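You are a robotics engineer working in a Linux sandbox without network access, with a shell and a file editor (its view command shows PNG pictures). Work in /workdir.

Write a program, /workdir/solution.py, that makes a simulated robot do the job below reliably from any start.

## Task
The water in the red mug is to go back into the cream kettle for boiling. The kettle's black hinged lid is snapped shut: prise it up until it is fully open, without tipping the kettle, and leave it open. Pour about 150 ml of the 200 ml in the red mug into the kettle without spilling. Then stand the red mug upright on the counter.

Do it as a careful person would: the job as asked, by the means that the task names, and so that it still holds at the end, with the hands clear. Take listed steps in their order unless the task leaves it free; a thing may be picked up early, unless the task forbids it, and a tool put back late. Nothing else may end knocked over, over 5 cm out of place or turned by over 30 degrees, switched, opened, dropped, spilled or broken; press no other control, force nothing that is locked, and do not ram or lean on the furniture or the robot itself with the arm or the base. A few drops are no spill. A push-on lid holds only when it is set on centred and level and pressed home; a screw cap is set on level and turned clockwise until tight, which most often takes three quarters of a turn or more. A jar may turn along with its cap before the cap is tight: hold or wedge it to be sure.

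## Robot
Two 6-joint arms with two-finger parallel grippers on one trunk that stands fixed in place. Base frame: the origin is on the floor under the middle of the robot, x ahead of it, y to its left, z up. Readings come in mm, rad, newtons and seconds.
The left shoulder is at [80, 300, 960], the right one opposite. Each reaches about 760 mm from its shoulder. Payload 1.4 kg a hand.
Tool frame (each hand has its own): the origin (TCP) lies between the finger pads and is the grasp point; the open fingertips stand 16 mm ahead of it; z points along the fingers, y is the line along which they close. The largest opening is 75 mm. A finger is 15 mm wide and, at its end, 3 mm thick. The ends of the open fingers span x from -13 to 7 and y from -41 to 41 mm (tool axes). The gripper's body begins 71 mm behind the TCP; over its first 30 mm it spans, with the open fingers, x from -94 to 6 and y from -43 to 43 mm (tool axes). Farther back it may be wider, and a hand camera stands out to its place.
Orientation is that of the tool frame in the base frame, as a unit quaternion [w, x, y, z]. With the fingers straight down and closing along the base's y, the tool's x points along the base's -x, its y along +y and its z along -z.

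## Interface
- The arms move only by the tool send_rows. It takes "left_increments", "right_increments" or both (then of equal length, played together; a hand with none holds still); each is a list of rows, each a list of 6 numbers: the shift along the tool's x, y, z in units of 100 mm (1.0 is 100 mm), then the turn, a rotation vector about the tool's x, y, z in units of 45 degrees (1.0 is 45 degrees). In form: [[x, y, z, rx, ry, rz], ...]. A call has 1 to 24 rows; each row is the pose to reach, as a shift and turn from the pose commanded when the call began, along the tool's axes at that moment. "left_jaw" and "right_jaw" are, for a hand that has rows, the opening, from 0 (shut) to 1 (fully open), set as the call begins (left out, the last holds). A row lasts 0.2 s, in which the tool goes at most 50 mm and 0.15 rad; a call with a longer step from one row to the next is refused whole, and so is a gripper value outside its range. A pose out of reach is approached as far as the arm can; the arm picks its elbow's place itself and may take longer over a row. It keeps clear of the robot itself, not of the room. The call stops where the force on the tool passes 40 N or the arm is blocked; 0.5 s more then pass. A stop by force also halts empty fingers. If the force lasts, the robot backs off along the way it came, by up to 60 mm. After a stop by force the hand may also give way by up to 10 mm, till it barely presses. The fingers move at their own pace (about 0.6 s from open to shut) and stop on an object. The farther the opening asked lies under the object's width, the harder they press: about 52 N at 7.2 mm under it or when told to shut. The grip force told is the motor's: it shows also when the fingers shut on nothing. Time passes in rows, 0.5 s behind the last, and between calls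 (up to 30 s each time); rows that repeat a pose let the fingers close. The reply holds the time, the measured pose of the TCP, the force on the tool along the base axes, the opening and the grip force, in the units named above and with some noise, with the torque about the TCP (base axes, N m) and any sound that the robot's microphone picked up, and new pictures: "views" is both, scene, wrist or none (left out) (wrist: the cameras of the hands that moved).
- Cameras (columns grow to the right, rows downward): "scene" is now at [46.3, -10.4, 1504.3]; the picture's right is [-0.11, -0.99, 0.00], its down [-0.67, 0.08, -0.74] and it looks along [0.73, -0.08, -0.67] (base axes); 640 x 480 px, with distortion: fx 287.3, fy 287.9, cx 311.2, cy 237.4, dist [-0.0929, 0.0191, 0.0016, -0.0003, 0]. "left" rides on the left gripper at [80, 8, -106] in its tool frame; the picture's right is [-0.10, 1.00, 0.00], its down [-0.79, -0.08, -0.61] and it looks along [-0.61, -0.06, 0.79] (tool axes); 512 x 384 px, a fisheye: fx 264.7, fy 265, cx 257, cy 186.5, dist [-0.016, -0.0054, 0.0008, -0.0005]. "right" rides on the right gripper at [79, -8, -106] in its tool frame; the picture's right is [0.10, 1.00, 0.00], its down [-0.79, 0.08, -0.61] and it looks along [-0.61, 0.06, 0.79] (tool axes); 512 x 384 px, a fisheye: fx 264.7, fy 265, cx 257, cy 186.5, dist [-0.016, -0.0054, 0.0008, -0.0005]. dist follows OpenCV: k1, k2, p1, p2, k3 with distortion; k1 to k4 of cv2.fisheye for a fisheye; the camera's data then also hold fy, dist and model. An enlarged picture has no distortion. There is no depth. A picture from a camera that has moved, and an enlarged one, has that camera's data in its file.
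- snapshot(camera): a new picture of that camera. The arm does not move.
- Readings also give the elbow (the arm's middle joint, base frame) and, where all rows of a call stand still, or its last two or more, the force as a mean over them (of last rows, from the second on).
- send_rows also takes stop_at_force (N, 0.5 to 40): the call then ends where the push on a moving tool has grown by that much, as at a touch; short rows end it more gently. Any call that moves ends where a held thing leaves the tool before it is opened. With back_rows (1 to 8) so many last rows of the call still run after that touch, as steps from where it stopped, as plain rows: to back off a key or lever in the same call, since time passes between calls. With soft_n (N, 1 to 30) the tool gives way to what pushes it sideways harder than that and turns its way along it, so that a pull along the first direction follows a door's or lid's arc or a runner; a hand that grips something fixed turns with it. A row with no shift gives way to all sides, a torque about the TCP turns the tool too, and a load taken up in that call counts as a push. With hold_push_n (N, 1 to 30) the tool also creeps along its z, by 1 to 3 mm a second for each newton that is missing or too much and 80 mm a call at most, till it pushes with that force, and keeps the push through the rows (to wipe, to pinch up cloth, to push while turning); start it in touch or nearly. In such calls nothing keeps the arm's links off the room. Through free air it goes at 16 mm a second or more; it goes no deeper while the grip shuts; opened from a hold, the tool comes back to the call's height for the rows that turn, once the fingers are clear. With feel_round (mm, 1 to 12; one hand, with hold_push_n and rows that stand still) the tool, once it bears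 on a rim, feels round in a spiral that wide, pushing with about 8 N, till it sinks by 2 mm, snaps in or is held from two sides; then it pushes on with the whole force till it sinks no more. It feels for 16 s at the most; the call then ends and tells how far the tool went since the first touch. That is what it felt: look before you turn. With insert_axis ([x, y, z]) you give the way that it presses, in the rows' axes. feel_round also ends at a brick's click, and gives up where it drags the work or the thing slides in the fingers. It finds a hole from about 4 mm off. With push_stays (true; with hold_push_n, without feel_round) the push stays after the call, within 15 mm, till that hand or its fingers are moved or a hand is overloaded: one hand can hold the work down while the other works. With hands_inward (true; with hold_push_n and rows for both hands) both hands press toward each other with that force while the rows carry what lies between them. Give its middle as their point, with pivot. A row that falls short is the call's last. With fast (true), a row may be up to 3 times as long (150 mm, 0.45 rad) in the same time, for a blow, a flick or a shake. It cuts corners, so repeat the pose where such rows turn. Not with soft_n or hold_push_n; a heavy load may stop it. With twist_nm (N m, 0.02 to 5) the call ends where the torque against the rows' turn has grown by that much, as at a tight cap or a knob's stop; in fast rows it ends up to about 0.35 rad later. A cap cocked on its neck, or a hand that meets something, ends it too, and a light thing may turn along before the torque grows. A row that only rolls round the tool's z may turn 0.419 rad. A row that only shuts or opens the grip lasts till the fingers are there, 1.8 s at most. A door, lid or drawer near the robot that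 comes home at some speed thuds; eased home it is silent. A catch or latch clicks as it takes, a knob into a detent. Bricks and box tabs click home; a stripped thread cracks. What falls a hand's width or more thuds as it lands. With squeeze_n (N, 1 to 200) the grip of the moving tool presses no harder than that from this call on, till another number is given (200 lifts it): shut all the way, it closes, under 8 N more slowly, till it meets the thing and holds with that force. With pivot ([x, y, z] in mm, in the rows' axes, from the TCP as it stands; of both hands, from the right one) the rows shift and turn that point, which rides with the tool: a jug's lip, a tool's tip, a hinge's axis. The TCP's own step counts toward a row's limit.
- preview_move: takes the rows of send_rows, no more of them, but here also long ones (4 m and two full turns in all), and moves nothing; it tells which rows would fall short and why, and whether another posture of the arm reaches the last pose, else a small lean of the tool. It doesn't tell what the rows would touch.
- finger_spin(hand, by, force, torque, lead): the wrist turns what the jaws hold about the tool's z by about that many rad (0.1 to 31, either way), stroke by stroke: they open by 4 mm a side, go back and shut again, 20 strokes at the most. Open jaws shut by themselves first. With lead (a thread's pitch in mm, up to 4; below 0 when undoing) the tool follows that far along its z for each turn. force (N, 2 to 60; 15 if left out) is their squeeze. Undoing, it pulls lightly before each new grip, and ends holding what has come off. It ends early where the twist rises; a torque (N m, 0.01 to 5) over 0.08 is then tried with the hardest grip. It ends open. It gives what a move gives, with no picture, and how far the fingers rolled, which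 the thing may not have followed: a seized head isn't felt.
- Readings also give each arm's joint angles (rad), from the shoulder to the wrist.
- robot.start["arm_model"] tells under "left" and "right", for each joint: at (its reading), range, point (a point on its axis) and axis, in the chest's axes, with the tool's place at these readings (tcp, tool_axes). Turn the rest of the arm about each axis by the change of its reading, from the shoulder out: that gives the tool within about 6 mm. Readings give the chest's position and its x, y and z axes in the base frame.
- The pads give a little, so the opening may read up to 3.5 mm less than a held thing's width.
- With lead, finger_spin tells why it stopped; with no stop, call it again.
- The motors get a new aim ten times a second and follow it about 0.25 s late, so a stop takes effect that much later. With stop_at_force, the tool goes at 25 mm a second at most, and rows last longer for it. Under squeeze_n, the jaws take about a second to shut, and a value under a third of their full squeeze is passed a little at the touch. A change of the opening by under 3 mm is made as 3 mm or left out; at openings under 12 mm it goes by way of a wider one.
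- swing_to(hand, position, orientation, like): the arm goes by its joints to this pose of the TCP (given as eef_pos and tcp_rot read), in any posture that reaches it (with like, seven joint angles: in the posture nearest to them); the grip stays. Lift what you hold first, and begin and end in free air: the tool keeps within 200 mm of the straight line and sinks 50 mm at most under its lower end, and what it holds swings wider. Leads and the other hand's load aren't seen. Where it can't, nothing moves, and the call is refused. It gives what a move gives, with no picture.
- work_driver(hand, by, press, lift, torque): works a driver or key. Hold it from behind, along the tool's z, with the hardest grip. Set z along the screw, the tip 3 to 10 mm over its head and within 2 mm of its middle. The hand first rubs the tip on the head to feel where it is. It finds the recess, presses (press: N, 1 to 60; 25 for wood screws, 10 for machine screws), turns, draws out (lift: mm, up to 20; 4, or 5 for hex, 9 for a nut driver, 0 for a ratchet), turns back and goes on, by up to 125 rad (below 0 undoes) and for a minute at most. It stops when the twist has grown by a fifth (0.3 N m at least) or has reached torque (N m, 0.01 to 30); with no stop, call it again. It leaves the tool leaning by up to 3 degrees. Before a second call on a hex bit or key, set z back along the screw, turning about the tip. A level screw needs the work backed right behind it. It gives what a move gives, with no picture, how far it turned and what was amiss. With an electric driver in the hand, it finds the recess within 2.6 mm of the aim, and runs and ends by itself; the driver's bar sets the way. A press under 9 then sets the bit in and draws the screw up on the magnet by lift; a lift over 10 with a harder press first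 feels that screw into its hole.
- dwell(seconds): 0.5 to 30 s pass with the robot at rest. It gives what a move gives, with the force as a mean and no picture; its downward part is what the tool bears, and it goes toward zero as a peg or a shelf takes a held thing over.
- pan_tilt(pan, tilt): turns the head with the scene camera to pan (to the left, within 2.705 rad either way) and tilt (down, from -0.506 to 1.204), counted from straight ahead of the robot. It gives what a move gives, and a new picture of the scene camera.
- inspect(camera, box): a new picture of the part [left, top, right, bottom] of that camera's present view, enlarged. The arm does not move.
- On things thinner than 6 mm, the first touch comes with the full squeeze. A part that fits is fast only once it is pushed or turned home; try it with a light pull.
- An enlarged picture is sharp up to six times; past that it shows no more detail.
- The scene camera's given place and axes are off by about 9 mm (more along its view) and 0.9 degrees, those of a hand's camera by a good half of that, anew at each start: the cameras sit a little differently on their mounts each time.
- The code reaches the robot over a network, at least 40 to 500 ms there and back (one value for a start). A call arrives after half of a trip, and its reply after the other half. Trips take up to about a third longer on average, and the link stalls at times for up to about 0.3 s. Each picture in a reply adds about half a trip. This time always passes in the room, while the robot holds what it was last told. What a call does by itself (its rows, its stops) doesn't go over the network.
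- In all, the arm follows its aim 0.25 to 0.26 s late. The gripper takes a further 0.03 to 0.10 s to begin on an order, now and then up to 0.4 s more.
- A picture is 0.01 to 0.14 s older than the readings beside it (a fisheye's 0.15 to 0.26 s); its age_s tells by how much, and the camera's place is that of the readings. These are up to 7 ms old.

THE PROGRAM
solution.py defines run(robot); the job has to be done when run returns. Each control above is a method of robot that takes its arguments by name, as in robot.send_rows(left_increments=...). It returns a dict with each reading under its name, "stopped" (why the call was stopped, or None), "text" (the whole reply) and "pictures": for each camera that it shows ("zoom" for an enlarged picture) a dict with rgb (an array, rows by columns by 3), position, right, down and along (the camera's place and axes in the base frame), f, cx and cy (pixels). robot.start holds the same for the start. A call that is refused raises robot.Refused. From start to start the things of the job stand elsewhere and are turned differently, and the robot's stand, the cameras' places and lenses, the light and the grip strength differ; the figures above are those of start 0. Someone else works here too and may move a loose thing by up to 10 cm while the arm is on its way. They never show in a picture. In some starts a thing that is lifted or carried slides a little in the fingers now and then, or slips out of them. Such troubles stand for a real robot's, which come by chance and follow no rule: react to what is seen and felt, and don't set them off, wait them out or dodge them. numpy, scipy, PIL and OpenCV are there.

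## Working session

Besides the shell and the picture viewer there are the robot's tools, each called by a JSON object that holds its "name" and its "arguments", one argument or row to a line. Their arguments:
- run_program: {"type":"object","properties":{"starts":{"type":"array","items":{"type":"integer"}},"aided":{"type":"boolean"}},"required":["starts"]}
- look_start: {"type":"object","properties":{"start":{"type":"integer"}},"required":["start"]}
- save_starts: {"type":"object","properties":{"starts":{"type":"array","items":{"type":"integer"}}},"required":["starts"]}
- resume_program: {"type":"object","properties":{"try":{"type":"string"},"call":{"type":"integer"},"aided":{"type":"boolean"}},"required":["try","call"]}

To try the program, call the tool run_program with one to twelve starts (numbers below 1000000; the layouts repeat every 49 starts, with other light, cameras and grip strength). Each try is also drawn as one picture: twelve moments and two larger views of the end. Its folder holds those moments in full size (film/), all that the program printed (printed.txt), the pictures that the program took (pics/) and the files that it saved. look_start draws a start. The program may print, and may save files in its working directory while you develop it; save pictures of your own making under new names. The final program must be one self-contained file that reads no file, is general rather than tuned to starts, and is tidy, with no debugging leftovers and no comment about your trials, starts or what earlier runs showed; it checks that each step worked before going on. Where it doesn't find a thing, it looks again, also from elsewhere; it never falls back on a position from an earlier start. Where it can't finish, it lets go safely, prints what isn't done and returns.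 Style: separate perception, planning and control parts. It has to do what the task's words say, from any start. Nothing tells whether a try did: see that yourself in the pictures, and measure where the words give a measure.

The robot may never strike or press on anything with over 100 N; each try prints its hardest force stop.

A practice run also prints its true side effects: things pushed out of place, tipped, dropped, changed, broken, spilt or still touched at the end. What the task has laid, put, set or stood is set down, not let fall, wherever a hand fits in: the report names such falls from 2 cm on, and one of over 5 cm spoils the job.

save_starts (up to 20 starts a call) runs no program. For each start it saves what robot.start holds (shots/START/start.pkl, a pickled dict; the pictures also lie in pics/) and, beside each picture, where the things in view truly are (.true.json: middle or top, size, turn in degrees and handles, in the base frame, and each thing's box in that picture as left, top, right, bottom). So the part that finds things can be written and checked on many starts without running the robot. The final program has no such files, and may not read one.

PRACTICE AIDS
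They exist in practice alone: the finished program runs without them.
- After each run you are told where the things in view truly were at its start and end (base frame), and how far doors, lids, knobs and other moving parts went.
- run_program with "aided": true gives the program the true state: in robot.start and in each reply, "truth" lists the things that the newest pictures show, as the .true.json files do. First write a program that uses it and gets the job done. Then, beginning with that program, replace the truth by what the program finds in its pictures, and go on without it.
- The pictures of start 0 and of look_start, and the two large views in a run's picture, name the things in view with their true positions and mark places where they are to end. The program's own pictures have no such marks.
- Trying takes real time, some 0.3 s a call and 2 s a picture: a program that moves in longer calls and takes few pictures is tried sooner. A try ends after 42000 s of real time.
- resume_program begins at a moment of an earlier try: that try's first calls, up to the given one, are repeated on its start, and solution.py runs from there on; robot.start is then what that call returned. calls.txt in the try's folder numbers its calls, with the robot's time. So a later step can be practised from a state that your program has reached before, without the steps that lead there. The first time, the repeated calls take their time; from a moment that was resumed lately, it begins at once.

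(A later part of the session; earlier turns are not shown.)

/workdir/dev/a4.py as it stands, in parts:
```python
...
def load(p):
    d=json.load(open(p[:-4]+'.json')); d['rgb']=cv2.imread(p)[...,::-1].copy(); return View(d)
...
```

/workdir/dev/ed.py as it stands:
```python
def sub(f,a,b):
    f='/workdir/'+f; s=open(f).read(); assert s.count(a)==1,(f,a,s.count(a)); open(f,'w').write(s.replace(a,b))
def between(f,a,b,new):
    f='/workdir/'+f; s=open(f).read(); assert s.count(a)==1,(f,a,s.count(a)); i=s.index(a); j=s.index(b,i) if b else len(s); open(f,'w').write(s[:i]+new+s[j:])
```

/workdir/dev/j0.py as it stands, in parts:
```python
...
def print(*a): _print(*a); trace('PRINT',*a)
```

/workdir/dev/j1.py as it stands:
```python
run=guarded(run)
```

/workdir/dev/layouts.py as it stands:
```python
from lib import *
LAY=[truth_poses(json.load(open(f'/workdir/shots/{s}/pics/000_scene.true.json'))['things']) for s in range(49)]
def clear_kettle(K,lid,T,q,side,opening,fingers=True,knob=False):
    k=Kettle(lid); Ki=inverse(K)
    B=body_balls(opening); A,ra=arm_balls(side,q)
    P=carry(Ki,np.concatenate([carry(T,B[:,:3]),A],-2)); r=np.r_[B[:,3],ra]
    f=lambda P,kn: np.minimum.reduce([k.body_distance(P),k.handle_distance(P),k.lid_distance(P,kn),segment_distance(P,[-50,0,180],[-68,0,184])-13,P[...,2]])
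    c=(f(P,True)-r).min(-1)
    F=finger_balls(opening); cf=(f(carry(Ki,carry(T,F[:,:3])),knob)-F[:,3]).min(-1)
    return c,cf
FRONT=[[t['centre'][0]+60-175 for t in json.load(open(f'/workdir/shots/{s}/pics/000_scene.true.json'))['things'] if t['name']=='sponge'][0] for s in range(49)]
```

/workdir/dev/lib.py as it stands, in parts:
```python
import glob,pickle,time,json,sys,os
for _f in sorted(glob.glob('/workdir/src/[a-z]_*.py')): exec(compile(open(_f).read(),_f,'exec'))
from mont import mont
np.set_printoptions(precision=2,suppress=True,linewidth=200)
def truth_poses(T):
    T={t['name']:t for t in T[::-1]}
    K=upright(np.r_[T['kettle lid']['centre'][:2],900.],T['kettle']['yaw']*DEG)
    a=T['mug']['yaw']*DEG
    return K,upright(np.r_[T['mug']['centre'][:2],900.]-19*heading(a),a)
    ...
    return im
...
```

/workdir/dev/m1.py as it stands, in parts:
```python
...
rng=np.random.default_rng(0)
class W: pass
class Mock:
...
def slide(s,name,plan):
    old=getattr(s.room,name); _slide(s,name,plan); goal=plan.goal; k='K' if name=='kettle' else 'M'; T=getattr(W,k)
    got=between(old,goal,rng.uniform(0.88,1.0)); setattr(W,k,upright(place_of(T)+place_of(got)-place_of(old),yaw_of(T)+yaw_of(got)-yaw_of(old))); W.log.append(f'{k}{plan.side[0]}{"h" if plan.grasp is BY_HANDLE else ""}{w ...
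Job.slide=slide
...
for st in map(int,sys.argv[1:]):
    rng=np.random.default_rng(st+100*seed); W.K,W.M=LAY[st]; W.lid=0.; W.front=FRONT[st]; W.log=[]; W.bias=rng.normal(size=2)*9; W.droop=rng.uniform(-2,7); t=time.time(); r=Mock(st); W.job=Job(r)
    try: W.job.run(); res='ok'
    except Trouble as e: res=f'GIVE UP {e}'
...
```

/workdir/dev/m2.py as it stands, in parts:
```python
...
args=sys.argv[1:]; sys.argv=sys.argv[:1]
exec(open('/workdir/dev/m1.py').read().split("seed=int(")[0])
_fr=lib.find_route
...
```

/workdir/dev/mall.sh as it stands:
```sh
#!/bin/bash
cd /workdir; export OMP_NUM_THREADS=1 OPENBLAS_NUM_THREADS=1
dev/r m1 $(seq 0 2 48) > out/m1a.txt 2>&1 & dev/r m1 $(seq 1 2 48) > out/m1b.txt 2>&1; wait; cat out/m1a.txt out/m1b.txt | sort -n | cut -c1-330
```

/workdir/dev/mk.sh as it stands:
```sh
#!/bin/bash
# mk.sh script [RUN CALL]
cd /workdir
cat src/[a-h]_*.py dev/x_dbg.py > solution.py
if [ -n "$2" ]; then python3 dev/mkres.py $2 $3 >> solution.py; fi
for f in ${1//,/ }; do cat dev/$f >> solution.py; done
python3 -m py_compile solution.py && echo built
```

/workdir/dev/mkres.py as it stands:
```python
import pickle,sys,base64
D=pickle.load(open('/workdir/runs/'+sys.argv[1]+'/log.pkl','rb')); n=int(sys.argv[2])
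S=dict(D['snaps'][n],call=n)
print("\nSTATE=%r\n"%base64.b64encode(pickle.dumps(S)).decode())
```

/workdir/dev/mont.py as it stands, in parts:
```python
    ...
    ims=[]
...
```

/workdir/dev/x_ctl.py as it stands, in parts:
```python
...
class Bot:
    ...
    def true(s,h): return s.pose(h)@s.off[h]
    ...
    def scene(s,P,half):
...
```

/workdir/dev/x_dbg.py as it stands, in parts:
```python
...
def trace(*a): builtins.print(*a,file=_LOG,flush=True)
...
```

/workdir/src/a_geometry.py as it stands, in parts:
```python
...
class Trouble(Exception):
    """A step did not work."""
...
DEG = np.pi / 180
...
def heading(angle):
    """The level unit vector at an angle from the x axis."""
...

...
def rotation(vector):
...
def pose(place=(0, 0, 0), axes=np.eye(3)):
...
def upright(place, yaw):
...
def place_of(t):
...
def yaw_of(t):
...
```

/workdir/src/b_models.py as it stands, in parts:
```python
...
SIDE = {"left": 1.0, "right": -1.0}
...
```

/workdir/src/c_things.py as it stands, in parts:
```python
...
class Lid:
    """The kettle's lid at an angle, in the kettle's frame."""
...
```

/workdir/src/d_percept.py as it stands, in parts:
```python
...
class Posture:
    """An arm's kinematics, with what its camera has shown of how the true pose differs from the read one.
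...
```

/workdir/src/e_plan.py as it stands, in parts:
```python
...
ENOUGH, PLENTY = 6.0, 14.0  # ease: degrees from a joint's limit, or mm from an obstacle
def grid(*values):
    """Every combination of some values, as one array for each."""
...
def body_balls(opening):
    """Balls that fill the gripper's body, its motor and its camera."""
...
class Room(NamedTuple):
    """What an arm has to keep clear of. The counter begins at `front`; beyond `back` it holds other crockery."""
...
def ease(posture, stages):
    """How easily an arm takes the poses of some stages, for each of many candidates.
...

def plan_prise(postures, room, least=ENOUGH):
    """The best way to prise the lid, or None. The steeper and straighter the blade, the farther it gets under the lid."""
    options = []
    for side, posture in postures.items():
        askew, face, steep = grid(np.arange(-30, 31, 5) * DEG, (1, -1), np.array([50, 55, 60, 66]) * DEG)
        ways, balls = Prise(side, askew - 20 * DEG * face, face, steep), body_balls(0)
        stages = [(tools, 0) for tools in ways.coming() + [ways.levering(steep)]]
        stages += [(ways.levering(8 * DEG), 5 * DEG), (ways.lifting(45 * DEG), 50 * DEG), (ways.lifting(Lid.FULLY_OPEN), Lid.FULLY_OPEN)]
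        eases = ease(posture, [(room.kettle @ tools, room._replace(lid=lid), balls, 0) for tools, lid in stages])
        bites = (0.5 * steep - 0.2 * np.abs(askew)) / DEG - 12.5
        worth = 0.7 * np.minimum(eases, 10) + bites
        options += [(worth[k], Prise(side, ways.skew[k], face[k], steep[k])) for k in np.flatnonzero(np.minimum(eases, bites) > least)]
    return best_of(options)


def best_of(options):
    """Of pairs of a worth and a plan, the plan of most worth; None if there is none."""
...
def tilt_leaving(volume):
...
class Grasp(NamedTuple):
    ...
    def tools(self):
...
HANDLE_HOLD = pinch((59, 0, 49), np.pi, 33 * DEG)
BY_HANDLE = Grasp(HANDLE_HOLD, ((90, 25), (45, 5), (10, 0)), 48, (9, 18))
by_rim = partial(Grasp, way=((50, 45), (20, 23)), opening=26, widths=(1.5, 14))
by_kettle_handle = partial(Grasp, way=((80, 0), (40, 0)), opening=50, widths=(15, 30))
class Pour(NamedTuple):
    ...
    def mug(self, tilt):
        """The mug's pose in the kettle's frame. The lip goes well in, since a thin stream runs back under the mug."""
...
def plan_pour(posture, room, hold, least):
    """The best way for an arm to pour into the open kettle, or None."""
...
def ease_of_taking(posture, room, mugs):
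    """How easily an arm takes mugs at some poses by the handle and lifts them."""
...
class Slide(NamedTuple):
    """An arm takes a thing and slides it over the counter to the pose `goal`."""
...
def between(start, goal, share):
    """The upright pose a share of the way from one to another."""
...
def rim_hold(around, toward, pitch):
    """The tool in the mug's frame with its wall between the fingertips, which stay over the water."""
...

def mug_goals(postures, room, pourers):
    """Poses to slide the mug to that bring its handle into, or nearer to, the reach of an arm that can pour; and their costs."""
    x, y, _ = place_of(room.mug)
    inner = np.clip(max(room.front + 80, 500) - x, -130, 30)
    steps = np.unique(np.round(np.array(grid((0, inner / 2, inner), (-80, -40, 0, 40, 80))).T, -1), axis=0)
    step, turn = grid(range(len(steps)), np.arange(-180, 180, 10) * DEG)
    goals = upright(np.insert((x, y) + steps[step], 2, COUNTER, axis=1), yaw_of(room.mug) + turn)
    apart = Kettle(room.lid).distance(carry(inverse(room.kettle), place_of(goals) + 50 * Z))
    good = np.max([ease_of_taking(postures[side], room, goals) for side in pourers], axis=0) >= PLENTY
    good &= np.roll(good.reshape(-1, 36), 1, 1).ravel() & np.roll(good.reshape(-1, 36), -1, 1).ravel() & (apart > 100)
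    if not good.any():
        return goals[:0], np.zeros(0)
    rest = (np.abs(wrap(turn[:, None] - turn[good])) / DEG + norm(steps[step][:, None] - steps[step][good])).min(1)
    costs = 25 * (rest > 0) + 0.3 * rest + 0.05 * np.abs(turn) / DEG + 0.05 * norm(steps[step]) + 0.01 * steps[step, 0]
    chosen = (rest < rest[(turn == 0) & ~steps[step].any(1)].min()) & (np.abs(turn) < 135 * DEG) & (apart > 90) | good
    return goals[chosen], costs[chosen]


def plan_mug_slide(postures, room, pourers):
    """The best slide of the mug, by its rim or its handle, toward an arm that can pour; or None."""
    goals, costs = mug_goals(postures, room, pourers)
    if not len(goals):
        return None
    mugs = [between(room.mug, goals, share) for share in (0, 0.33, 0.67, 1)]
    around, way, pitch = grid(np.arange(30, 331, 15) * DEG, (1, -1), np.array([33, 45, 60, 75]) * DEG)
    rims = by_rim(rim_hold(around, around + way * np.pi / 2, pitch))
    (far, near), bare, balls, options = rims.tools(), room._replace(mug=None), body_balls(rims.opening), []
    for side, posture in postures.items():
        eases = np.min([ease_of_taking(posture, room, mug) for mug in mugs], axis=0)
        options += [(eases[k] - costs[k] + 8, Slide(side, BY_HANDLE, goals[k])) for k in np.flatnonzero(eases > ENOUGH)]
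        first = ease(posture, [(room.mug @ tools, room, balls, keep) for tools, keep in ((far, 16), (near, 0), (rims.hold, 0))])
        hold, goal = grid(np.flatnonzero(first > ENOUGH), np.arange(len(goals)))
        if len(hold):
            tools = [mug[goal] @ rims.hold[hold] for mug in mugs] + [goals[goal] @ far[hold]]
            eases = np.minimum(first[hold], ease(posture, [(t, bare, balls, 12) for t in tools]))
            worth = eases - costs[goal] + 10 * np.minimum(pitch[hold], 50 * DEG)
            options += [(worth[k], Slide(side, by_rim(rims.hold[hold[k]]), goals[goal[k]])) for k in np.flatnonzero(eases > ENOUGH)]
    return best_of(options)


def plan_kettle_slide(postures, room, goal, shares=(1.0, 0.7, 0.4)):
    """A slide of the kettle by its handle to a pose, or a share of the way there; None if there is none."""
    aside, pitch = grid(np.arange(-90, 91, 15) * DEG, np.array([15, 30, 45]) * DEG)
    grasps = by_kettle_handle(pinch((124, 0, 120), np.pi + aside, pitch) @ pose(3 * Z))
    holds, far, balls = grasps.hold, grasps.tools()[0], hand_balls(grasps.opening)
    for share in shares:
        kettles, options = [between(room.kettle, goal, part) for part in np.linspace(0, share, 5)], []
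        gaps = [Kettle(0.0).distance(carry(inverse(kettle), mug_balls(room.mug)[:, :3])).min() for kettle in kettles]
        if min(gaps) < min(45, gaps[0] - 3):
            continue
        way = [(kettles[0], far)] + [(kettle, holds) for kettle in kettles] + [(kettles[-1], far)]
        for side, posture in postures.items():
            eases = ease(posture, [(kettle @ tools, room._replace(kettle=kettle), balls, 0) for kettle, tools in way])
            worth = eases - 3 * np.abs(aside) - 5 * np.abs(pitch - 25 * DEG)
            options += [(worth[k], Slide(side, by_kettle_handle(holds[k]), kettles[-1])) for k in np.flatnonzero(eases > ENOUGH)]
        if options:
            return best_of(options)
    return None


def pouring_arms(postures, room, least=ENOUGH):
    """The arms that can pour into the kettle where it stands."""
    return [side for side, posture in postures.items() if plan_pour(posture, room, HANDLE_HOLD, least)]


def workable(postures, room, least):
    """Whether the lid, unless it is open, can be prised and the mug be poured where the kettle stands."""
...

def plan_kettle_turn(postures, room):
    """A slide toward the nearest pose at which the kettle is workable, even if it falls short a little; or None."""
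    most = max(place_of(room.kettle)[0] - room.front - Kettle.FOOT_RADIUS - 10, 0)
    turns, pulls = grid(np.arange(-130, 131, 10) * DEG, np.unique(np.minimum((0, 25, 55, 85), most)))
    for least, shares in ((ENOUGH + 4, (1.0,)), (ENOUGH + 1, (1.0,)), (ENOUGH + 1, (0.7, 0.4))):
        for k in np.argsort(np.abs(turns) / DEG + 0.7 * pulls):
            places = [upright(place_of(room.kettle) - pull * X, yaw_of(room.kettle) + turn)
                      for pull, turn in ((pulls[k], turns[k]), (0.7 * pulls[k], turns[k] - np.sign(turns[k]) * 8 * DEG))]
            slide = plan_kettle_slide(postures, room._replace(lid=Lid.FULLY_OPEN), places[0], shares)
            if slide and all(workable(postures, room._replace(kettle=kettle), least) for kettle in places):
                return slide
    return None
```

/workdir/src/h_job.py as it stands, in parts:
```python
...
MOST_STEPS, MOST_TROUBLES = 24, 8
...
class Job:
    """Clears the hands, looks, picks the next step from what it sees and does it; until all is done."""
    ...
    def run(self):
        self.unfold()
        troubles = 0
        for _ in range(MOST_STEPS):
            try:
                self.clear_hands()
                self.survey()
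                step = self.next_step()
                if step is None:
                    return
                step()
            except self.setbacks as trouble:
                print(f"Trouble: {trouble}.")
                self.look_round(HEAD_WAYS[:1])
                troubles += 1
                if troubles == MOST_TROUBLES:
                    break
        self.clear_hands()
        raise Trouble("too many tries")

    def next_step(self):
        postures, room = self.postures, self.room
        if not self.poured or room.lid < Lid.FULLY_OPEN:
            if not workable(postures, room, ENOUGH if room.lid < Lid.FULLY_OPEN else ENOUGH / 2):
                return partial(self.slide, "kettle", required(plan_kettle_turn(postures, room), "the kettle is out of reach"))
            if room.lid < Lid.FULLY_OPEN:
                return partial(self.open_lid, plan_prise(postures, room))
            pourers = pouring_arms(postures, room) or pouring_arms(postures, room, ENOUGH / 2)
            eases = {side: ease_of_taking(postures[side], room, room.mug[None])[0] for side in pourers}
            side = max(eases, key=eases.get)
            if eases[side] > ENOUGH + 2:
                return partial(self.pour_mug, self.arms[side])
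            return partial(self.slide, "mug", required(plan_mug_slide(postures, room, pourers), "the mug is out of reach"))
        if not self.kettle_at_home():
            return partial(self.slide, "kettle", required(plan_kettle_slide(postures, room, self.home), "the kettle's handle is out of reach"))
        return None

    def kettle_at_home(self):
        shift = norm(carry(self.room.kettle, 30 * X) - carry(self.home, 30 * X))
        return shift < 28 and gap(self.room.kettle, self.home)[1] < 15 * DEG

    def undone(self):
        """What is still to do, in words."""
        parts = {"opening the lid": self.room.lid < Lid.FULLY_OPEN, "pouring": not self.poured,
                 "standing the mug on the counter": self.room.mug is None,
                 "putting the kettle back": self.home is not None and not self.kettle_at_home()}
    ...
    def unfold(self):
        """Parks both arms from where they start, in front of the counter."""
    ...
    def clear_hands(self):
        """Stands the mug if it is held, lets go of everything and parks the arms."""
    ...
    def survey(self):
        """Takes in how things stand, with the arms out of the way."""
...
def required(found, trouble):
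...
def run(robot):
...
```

```bash
cd /workdir/dev && python3 - <<'E'
from ed import *
f='src/e_plan.py'
sub(f,'def plan_kettle_slide(postures, room, goal, shares=(1.0, 0.7, 0.4)):','def plan_kettle_slide(postures, room, goal, shares, least=ENOUGH):')
sub(f,'''Slide(side, by_kettle_handle(holds[k]), kettles[-1])) for k in np.flatnonzero(eases > ENOUGH)]
        if options:
            return best_of(options)
    return None
''','''Slide(side, by_kettle_handle(holds[k]), kettles[-1])) for k in np.flatnonzero(eases > least)]
        if options:
            return best_of(options)
    return None


def plan_kettle_return(postures, room, home):
    """A slide of the kettle back to where it stood, or part of the way; with less ease if there is no other. Or None."""
    return (plan_kettle_slide(postures, room, home, (1.0, 0.7, 0.4))
            or plan_kettle_slide(postures, room, home, (1.0, 0.7, 0.4, 0.2), ENOUGH / 2))
''')
f='src/h_job.py'
sub(f,'required(plan_kettle_slide(postures, room, self.home), "the kettle\'s handle is out of reach")','required(plan_kettle_return(postures, room, self.home), "the kettle\'s handle is out of reach")')
f='dev/m1.py'
sub(f,"W.bias=rng.normal(size=2)*9;","W.bias=rng.normal(size=2)*11;")
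sub(f,"place_of(T)+place_of(got)-place_of(old),","place_of(T)+place_of(got)-place_of(old)+np.r_[rng.normal(size=2)*6,0],")
sub(f,"    try: W.job.run(); res='ok'","    for po in W.job.postures.values(): po.state=np.r_[rng.normal(size=6)*1.2*DEG,rng.normal(size=3)*5,np.zeros(3)]\n    try: W.job.run(); res='ok'")
E
cd /workdir; for s in 1 2; do SEED=$s dev/mall.sh > out/mall$s.txt; grep -c " ok " out/mall$s.txt; grep "Trouble\|NOSHOW\|GIVE\|Error" out/mall$s.txt | cut -c1-300; done
```

```text
49
47
14 GIVE UP too many tries lidl-30/55 Trouble: the mug is out of reach. Trouble: the mug is out of reach. Trouble: the mug is out of reach. Trouble: the mug is out of reach. Trouble: the mug is out of reach. Trouble: the mug is out of reach. Trouble: the mug is out of reach. Trouble: the mug is out o
35 ok Kl-21/0 lidl-30/60 Trouble: the mug is out of reach. Trouble: the mug is out of reach. Trouble: the mug is out of reach. Mr+50/113 hang32 tipl[20 75 16  0] stand3/0 Kl+19/10 | K 2 1 | relx -88 | 226s wet 50 n 107 cpu 10
44 GIVE UP too many tries Trouble: the kettle is out of reach. Trouble: the kettle is out of reach. Trouble: the kettle is out of reach. Trouble: the kettle is out of reach. Trouble: the kettle is out of reach. Trouble: the kettle is out of reach. Trouble: the kettle is out of reach. Trouble: the ke
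```

```bash
cd /workdir && cat > dev/b2.py <<'E'
import sys,os
sts=sys.argv[1:]; sys.argv=sys.argv[:1]
exec(open('/workdir/dev/m1.py').read())
for st in map(int,sts):
    rng=np.random.default_rng(st+100*seed); W.K,W.M=LAY[st]; W.lid=0.; W.front=FRONT[st]; W.log=[]; W.bias=rng.normal(size=2)*11; W.droop=rng.uniform(-2,7); r=Mock(st); W.job=J=Job(r)
    for po in W.job.postures.values(): po.state=np.r_[rng.normal(size=6)*1.2*DEG,rng.normal(size=3)*5,np.zeros(3)]
    J.unfold()
    try:
        while True:
            J.clear_hands(); J.survey(); s=J.next_step()
            if s is None: break
            s()
    except Trouble as e:
        R=J.room; builtins.print(st,e,W.log,'bias',W.bias.round(),'K',place_of(R.kettle).round(),round(yaw_of(R.kettle)/DEG),'M',place_of(R.mug).round(),round(yaw_of(R.mug)/DEG),'front',round(R.front),'back',round(R.back))
        pickle.dump((tuple(R),{s:p.state for s,p in J.postures.items()}),open(f'out/stuck{st}.pkl','wb'))
        builtins.print('  pourers',[pouring_arms(J.postures,R,l) for l in (8,6,3)],'prise',[bool(plan_prise(J.postures,R,l)) for l in (6,3,0)], 'states',[(p.state[:6]/DEG).round(1).tolist()+p.state[6:9].round().tolist() for p in J.postures.values()])
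E
SEED=2 dev/r b2 14 35 44
```

```text
14 the mug is out of reach ['lidl-30/55'] bias [20.  3.] K [597.  95. 900.] 52 M [ 653. -251.  900.] 109 front 505 back 735
  pourers [['left'], ['left'], ['left', 'right']] prise [True, True, True] states [[-0.3, -0.7, 0.8, 0.5, -0.2, 1.0, 2.0, 3.0, -5.0], [0.6, 0.8, -0.6, 1.7, 2.9, 1.0, 1.0, -1.0, 10.0]]
35 the mug is out of reach ['Kl-21/0', 'lidl-30/60'] bias [31. 12.] K [580. 138. 900.] 64 M [ 678. -166.  900.] 97 front 516 back 748
  pourers [['left'], ['left'], ['left']] prise [True, True, True] states [[0.2, -2.0, -2.1, -0.4, -0.4, -1.6, 3.0, 6.0, -8.0], [-0.7, 0.4, 0.6, 0.8, -1.5, 0.8, 4.0, -11.0, 1.0]]
44 the kettle is out of reach [] bias [-5.  8.] K [563. 175. 900.] 3 M [ 653. -180.  900.] 115 front 480 back 723
  pourers [[], [], ['left']] prise [True, True, True] states [[0.6, 1.3, 0.4, 1.5, -0.4, 1.5, 11.0, 0.0, 0.0], [0.4, 0.2, -1.5, -0.5, -0.3, 1.3, 2.0, 3.0, 6.0]]
```

```bash
cd /workdir/dev && python3 - <<'E'
from ed import *
f='src/e_plan.py'
between(f,'def plan_kettle_return(','def pouring_arms(','')
sub(f,'def plan_kettle_slide(postures, room, goal, shares, least=ENOUGH):','def plan_kettle_slide(postures, room, goal, shares, least):')
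sub(f,'def plan_prise(postures, room, least=ENOUGH):','def plan_prise(postures, room, least):')
sub(f,'def pouring_arms(postures, room, least=ENOUGH):','def pouring_arms(postures, room, least):')
sub(f,'def mug_goals(postures, room, pourers):','def mug_goals(postures, room, pourers, least):')
sub(f,'for side in pourers], axis=0) >= PLENTY','for side in pourers], axis=0) >= least + 8')
sub(f,'def plan_mug_slide(postures, room, pourers):','def plan_mug_slide(postures, room, pourers, least):')
sub(f,'goals, costs = mug_goals(postures, room, pourers)','goals, costs = mug_goals(postures, room, pourers, least)')
sub(f,'Slide(side, BY_HANDLE, goals[k])) for k in np.flatnonzero(eases > ENOUGH)]','Slide(side, BY_HANDLE, goals[k])) for k in np.flatnonzero(eases > least)]')
sub(f,'np.flatnonzero(first > ENOUGH)','np.flatnonzero(first > least)')
sub(f,'goals[goal[k]])) for k in np.flatnonzero(eases > ENOUGH)]','goals[goal[k]])) for k in np.flatnonzero(eases > least)]')
sub(f,'def plan_kettle_turn(postures, room):','def plan_kettle_turn(postures, room, least):')
sub(f,'for least, shares in ((ENOUGH + 4, (1.0,)), (ENOUGH + 1, (1.0,)), (ENOUGH + 1, (0.7, 0.4))):','for spare, shares in ((4, (1.0,)), (1, (1.0,)), (1, (0.7, 0.4))):')
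sub(f,'places[0], shares)','places[0], shares, least)')
sub(f,'room._replace(kettle=kettle), least) for kettle in places','room._replace(kettle=kettle), least + spare) for kettle in places')
f='src/h_job.py'
between(f,'    def next_step(self):','    def kettle_at_home','''    def next_step(self):
        """What to do next, or None when all is done. Where the arms cannot do it with ease, less ease has to serve."""
        if self.poured and self.room.lid == Lid.FULLY_OPEN and self.kettle_at_home():
            return None
        steps = (self.plan_step(least) for least in (ENOUGH, ENOUGH / 2, 1.0))
        return required(next(filter(None, steps), None), "what comes next is out of the arms' reach")

    def plan_step(self, least):
        postures, room, is_open = self.postures, self.room, self.room.lid == Lid.FULLY_OPEN
        if is_open and self.poured:
            name, slide = "kettle", plan_kettle_slide(postures, room, self.home, (1.0, 0.7, 0.4), least)
        elif not workable(postures, room, least / 2 if is_open else least):
            name, slide = "kettle", plan_kettle_turn(postures, room, least)
        elif not is_open:
            return partial(self.open_lid, plan_prise(postures, room, least))
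        else:
            pourers = pouring_arms(postures, room, least) or pouring_arms(postures, room, least / 2)
            eases = {side: ease_of_taking(postures[side], room, room.mug[None])[0] for side in pourers}
            side = max(eases, key=eases.get)
            if eases[side] > least + 2:
                return partial(self.pour_mug, self.arms[side])
            name, slide = "mug", plan_mug_slide(postures, room, pourers, least)
        return slide and partial(self.slide, name, slide)

''')
E
cd /workdir; grep -n "plan_prise\|pouring_arms" src/*.py | cut -c1-150;  for s in 2 3; do SEED=$s dev/mall.sh > out/mall$s.txt; grep -c " ok " out/mall$s.txt; grep "Trouble\|NOSHOW\|GIVE\|Error" out/mall$s.txt | cut -c1-300; done
```

```text
src/e_plan.py:179:def plan_prise(postures, room, least):
src/e_plan.py:397:def pouring_arms(postures, room, least):
src/e_plan.py:404:    return bool((room.lid == Lid.FULLY_OPEN or plan_prise(postures, room, least))
src/e_plan.py:405:                and pouring_arms(postures, room, min(least, ENOUGH + 2)))
src/h_job.py:74:            return partial(self.open_lid, plan_prise(postures, room, least))
src/h_job.py:76:            pourers = pouring_arms(postures, room, least) or pouring_arms(postures, room, least / 2)
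48
14 GIVE UP too many tries lidl-30/55 Mr+40/0 Trouble: the mug cannot be poured as it lies in the hand. stand0/0 Trouble: the mug cannot be poured as it lies in the hand. stand0/0 Trouble: the mug cannot be poured as it lies in the hand. stand0/0 Trouble: the mug cannot be poured as it lies in the ha
49
```

```bash
cd /workdir/dev && python3 - <<'E'
from ed import *
f='src/e_plan.py'
sub(f,'(-80, -40, 0, 40, 80))).T','(-160, -80, -40, 0, 40, 80, 160))).T')
between(f,'def pouring_arms(','def plan_kettle_turn(','''def pouring_arms(postures, room, least):
    """The arms that can pour into the kettle where it stands, with some ease left for a mug that lies askew in the hand."""
    least = np.clip(least, ENOUGH / 2, ENOUGH + 2)
    return [side for side, posture in postures.items() if plan_pour(posture, room, HANDLE_HOLD, least)]


def workable(postures, room, least):
    """Whether the lid, unless it is open, can be prised and the mug be poured where the kettle stands."""
    return bool((room.lid == Lid.FULLY_OPEN or plan_prise(postures, room, least)) and pouring_arms(postures, room, least))


''')
E
cd /workdir; for s in 2 4; do SEED=$s dev/mall.sh > out/mall$s.txt; grep -c " ok " out/mall$s.txt; grep "Trouble\|NOSHOW\|GIVE\|Error" out/mall$s.txt | cut -c1-300; done; grep -h "^14 " out/mall2.txt; grep -o " M[lr]h\?[-+0-9]*/1[4-9][0-9]" out/mall2.txt out/mall4.txt | wc -l
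```

```text
48
14 GIVE UP too many tries lidl-30/55 Mr+40/0 Trouble: the mug cannot be poured as it lies in the hand. stand0/0 Trouble: the mug cannot be poured as it lies in the hand. stand0/0 Trouble: the mug cannot be poured as it lies in the hand. stand0/0 Trouble: the mug cannot be poured as it lies in the ha
49
14 GIVE UP too many tries lidl-30/55 Mr+40/0 Trouble: the mug cannot be poured as it lies in the hand. stand0/0 Trouble: the mug cannot be poured as it lies in the hand. stand0/0 Trouble: the mug cannot be poured as it lies in the hand. stand0/0 Trouble: the mug cannot be poured as it lies in the hand. stand0/0 Trouble: the mug 
6
```

```bash
cd /workdir && cat > dev/b3.py <<'E'
from lib import *
R,S=pickle.load(open('out/stuck14.pkl','rb')); R=Room(*R); P={s:Posture(s) for s in SIDE}
for s in P: P[s].state=S[s]
for x in (585,620,653):
    print(x,[round(ease_of_taking(P['left'],R,upright(np.tile((x,y,900.),(36,1)),np.arange(36)*10*DEG)).max()) for y in (-251,-171,-131,-91,-50)])
for l in (6,3):
    g,c=mug_goals(P,R,['left'],l); print(l,len(g),plan_mug_slide(P,R,['left'],l))
    if len(g): print(np.unique(place_of(g)[:,:2].round(),axis=0).tolist())
for d in (-2,0,4,7): 
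    h=pose((-2.5,0,2.5))@HANDLE_HOLD@pose(axes=rotation(-d*DEG*Y)); print(d,[bool(plan_pour(P['right'],R,h,l)) for l in (1,3,6)])
around, way, pitch = grid(np.arange(30, 331, 15) * DEG, (1, -1), np.array([33, 45, 60, 75]) * DEG)
rims = by_rim(rim_hold(around, around + way * np.pi / 2, pitch)); far,near=rims.tools()
first = ease(P['right'], [(R.mug @ tools, R, body_balls(26), keep) for tools, keep in ((far, 16), (near, 0), (rims.hold, 0))])
print([(round(around[k]/DEG),way[k],round(pitch[k]/DEG),round(first[k])) for k in np.flatnonzero(first>3)])
E
dev/r b3 | sed 's/np.int64//g' | cut -c1-600
```

```text
585 [-21, 4, 14, 14, 14]
620 [-32, -7, 4, 10, 4]
653 [-43, -19, -8, -2, -3]
6 0 None
3 243 Slide(side='right', grasp=Grasp(hold=array([[  0.39,   0.71,  -0.59, -26.79],
       [  0.39,  -0.71,  -0.59,  26.24],
       [ -0.84,   0.  ,  -0.54,  91.58],
       [  0.  ,   0.  ,   0.  ,   1.  ]]), way=((50, 45), (20, 23)), opening=26, widths=(1.5, 14)), goal=array([[ -0.93,  -0.36,   0.  , 583.44],
       [  0.36,  -0.93,   0.  , -90.96],
       [  0.  ,   0.  ,   1.  , 900.  ],
       [  0.  ,   0.  ,   0.  ,   1.  ]]))
[[583.0, -291.0], [583.0, -251.0], [583.0, -211.0], [583.0, -171.0], [583.0, -91.0], [623.0, -291.0], [623.0, -251.0], [623.0, -211.0], [623.0, -171.0], [623.0, -91.0], [653.0, -291.0], [653.0, -251.0], [653.0, -211.0], [653.0, -171.0], [653.0, -91.0]]
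-2 [False, False, False]
0 [True, True, False]
4 [True, True, False]
7 [True, True, False]
[(30, (-1), 33, 4), (120, (1), 33, 11), (135, (1), 33, 14), (150, (1), 33, 14), (150, (1), 45, 6), (165, (1), 33, 14), (165, (1), 45, 4), (180, (1), 33, 14), (315, (-1), 33, 7), (330, (-1), 33, 14)]
```

```bash
cd /workdir/dev && python3 - <<'E'
from ed import *
sub('src/h_job.py','pourers = pouring_arms(postures, room, least) or pouring_arms(postures, room, least / 2)','pourers = pouring_arms(postures, room, min(2 * least, ENOUGH)) or pouring_arms(postures, room, least / 2)')
between('src/h_job.py','''                if troubles == MOST_TROUBLES:''','''    def next_step''','''                if troubles == MOST_TROUBLES:
                    break
        self.clear_hands()
        raise Trouble("too many tries")

''')
E
cd /workdir; for s in 2 5; do SEED=$s dev/mall.sh > out/mall$s.txt; grep -c " ok " out/mall$s.txt; grep "Trouble\|NOSHOW\|GIVE\|Error" out/mall$s.txt | cut -c1-300; done; grep -h "^14 " out/mall2.txt
```

```text
49
49
14 ok lidl-30/55 Mr+50/175 hang59 tipl[10 90 10  0] stand0/0 | K 0 0 | relx -91 | 162s wet 50 n 76 cpu 6
```

```bash
cd /workdir && cat > dev/j3.py <<'E'

FAULT={}
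_sv=Job.survey
def survey(s):
    _sv(s)
    if not FAULT:
        n=int(sum(TRUTH['kettle']['centre'][:2])); FAULT.update(kind=n%4,rng=np.random.default_rng(n),done=False); trace('PRINT fault kind',FAULT['kind'])
    if FAULT['done']: return
    r=FAULT['rng']; d=pose(r.uniform(40,100)*heading(r.uniform(90,270)*DEG))
    if FAULT['kind']==0:
        s.room=s.room._replace(kettle=d@s.room.kettle); s.home=d@s.home; s.head.found[Kettle]=d@s.head.found[Kettle]; FAULT['done']=True; trace('PRINT fake kettle',place_of(d))
    if FAULT['kind']==1 and s.room.lid>1:
        s.room=s.room._replace(mug=d@s.room.mug); s.head.found[Mug]=d@s.head.found[Mug]; FAULT['done']=True; trace('PRINT fake mug',place_of(d))
Job.survey=survey
_po=Job.pour
def pour(s,arm,last):
    if FAULT['kind']>1 and s.tipped_to is None: last=tilt_leaving(s.keep+(20 if FAULT['kind']==2 else 32))
    _po(s,arm,last)
Job.pour=pour
E
dev/mk.sh j0.py,j3.py,j1.py; python3 - <<'E'
import json
for st in (131,132,133,134,135,136,137,139,140,141,142,143,144,146):
    T=json.load(open([__import__('glob').glob(f'/workdir/shots/{st%49}/**/*scene.true.json',recursive=True)][0][0]))
    T=T if isinstance(T,list) else T.get('things',T)
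    k=[t for t in T if t['name']=='kettle'][0]; print(st,int(sum(k['centre'][:2]))%4,end='; ')
E
```

```text
built
131 2; 132 2; 133 1; 134 0; 135 3; 136 2; 137 3; 139 3; 140 1; 141 2; 142 0; 143 0; 144 2; 146 1; 
```

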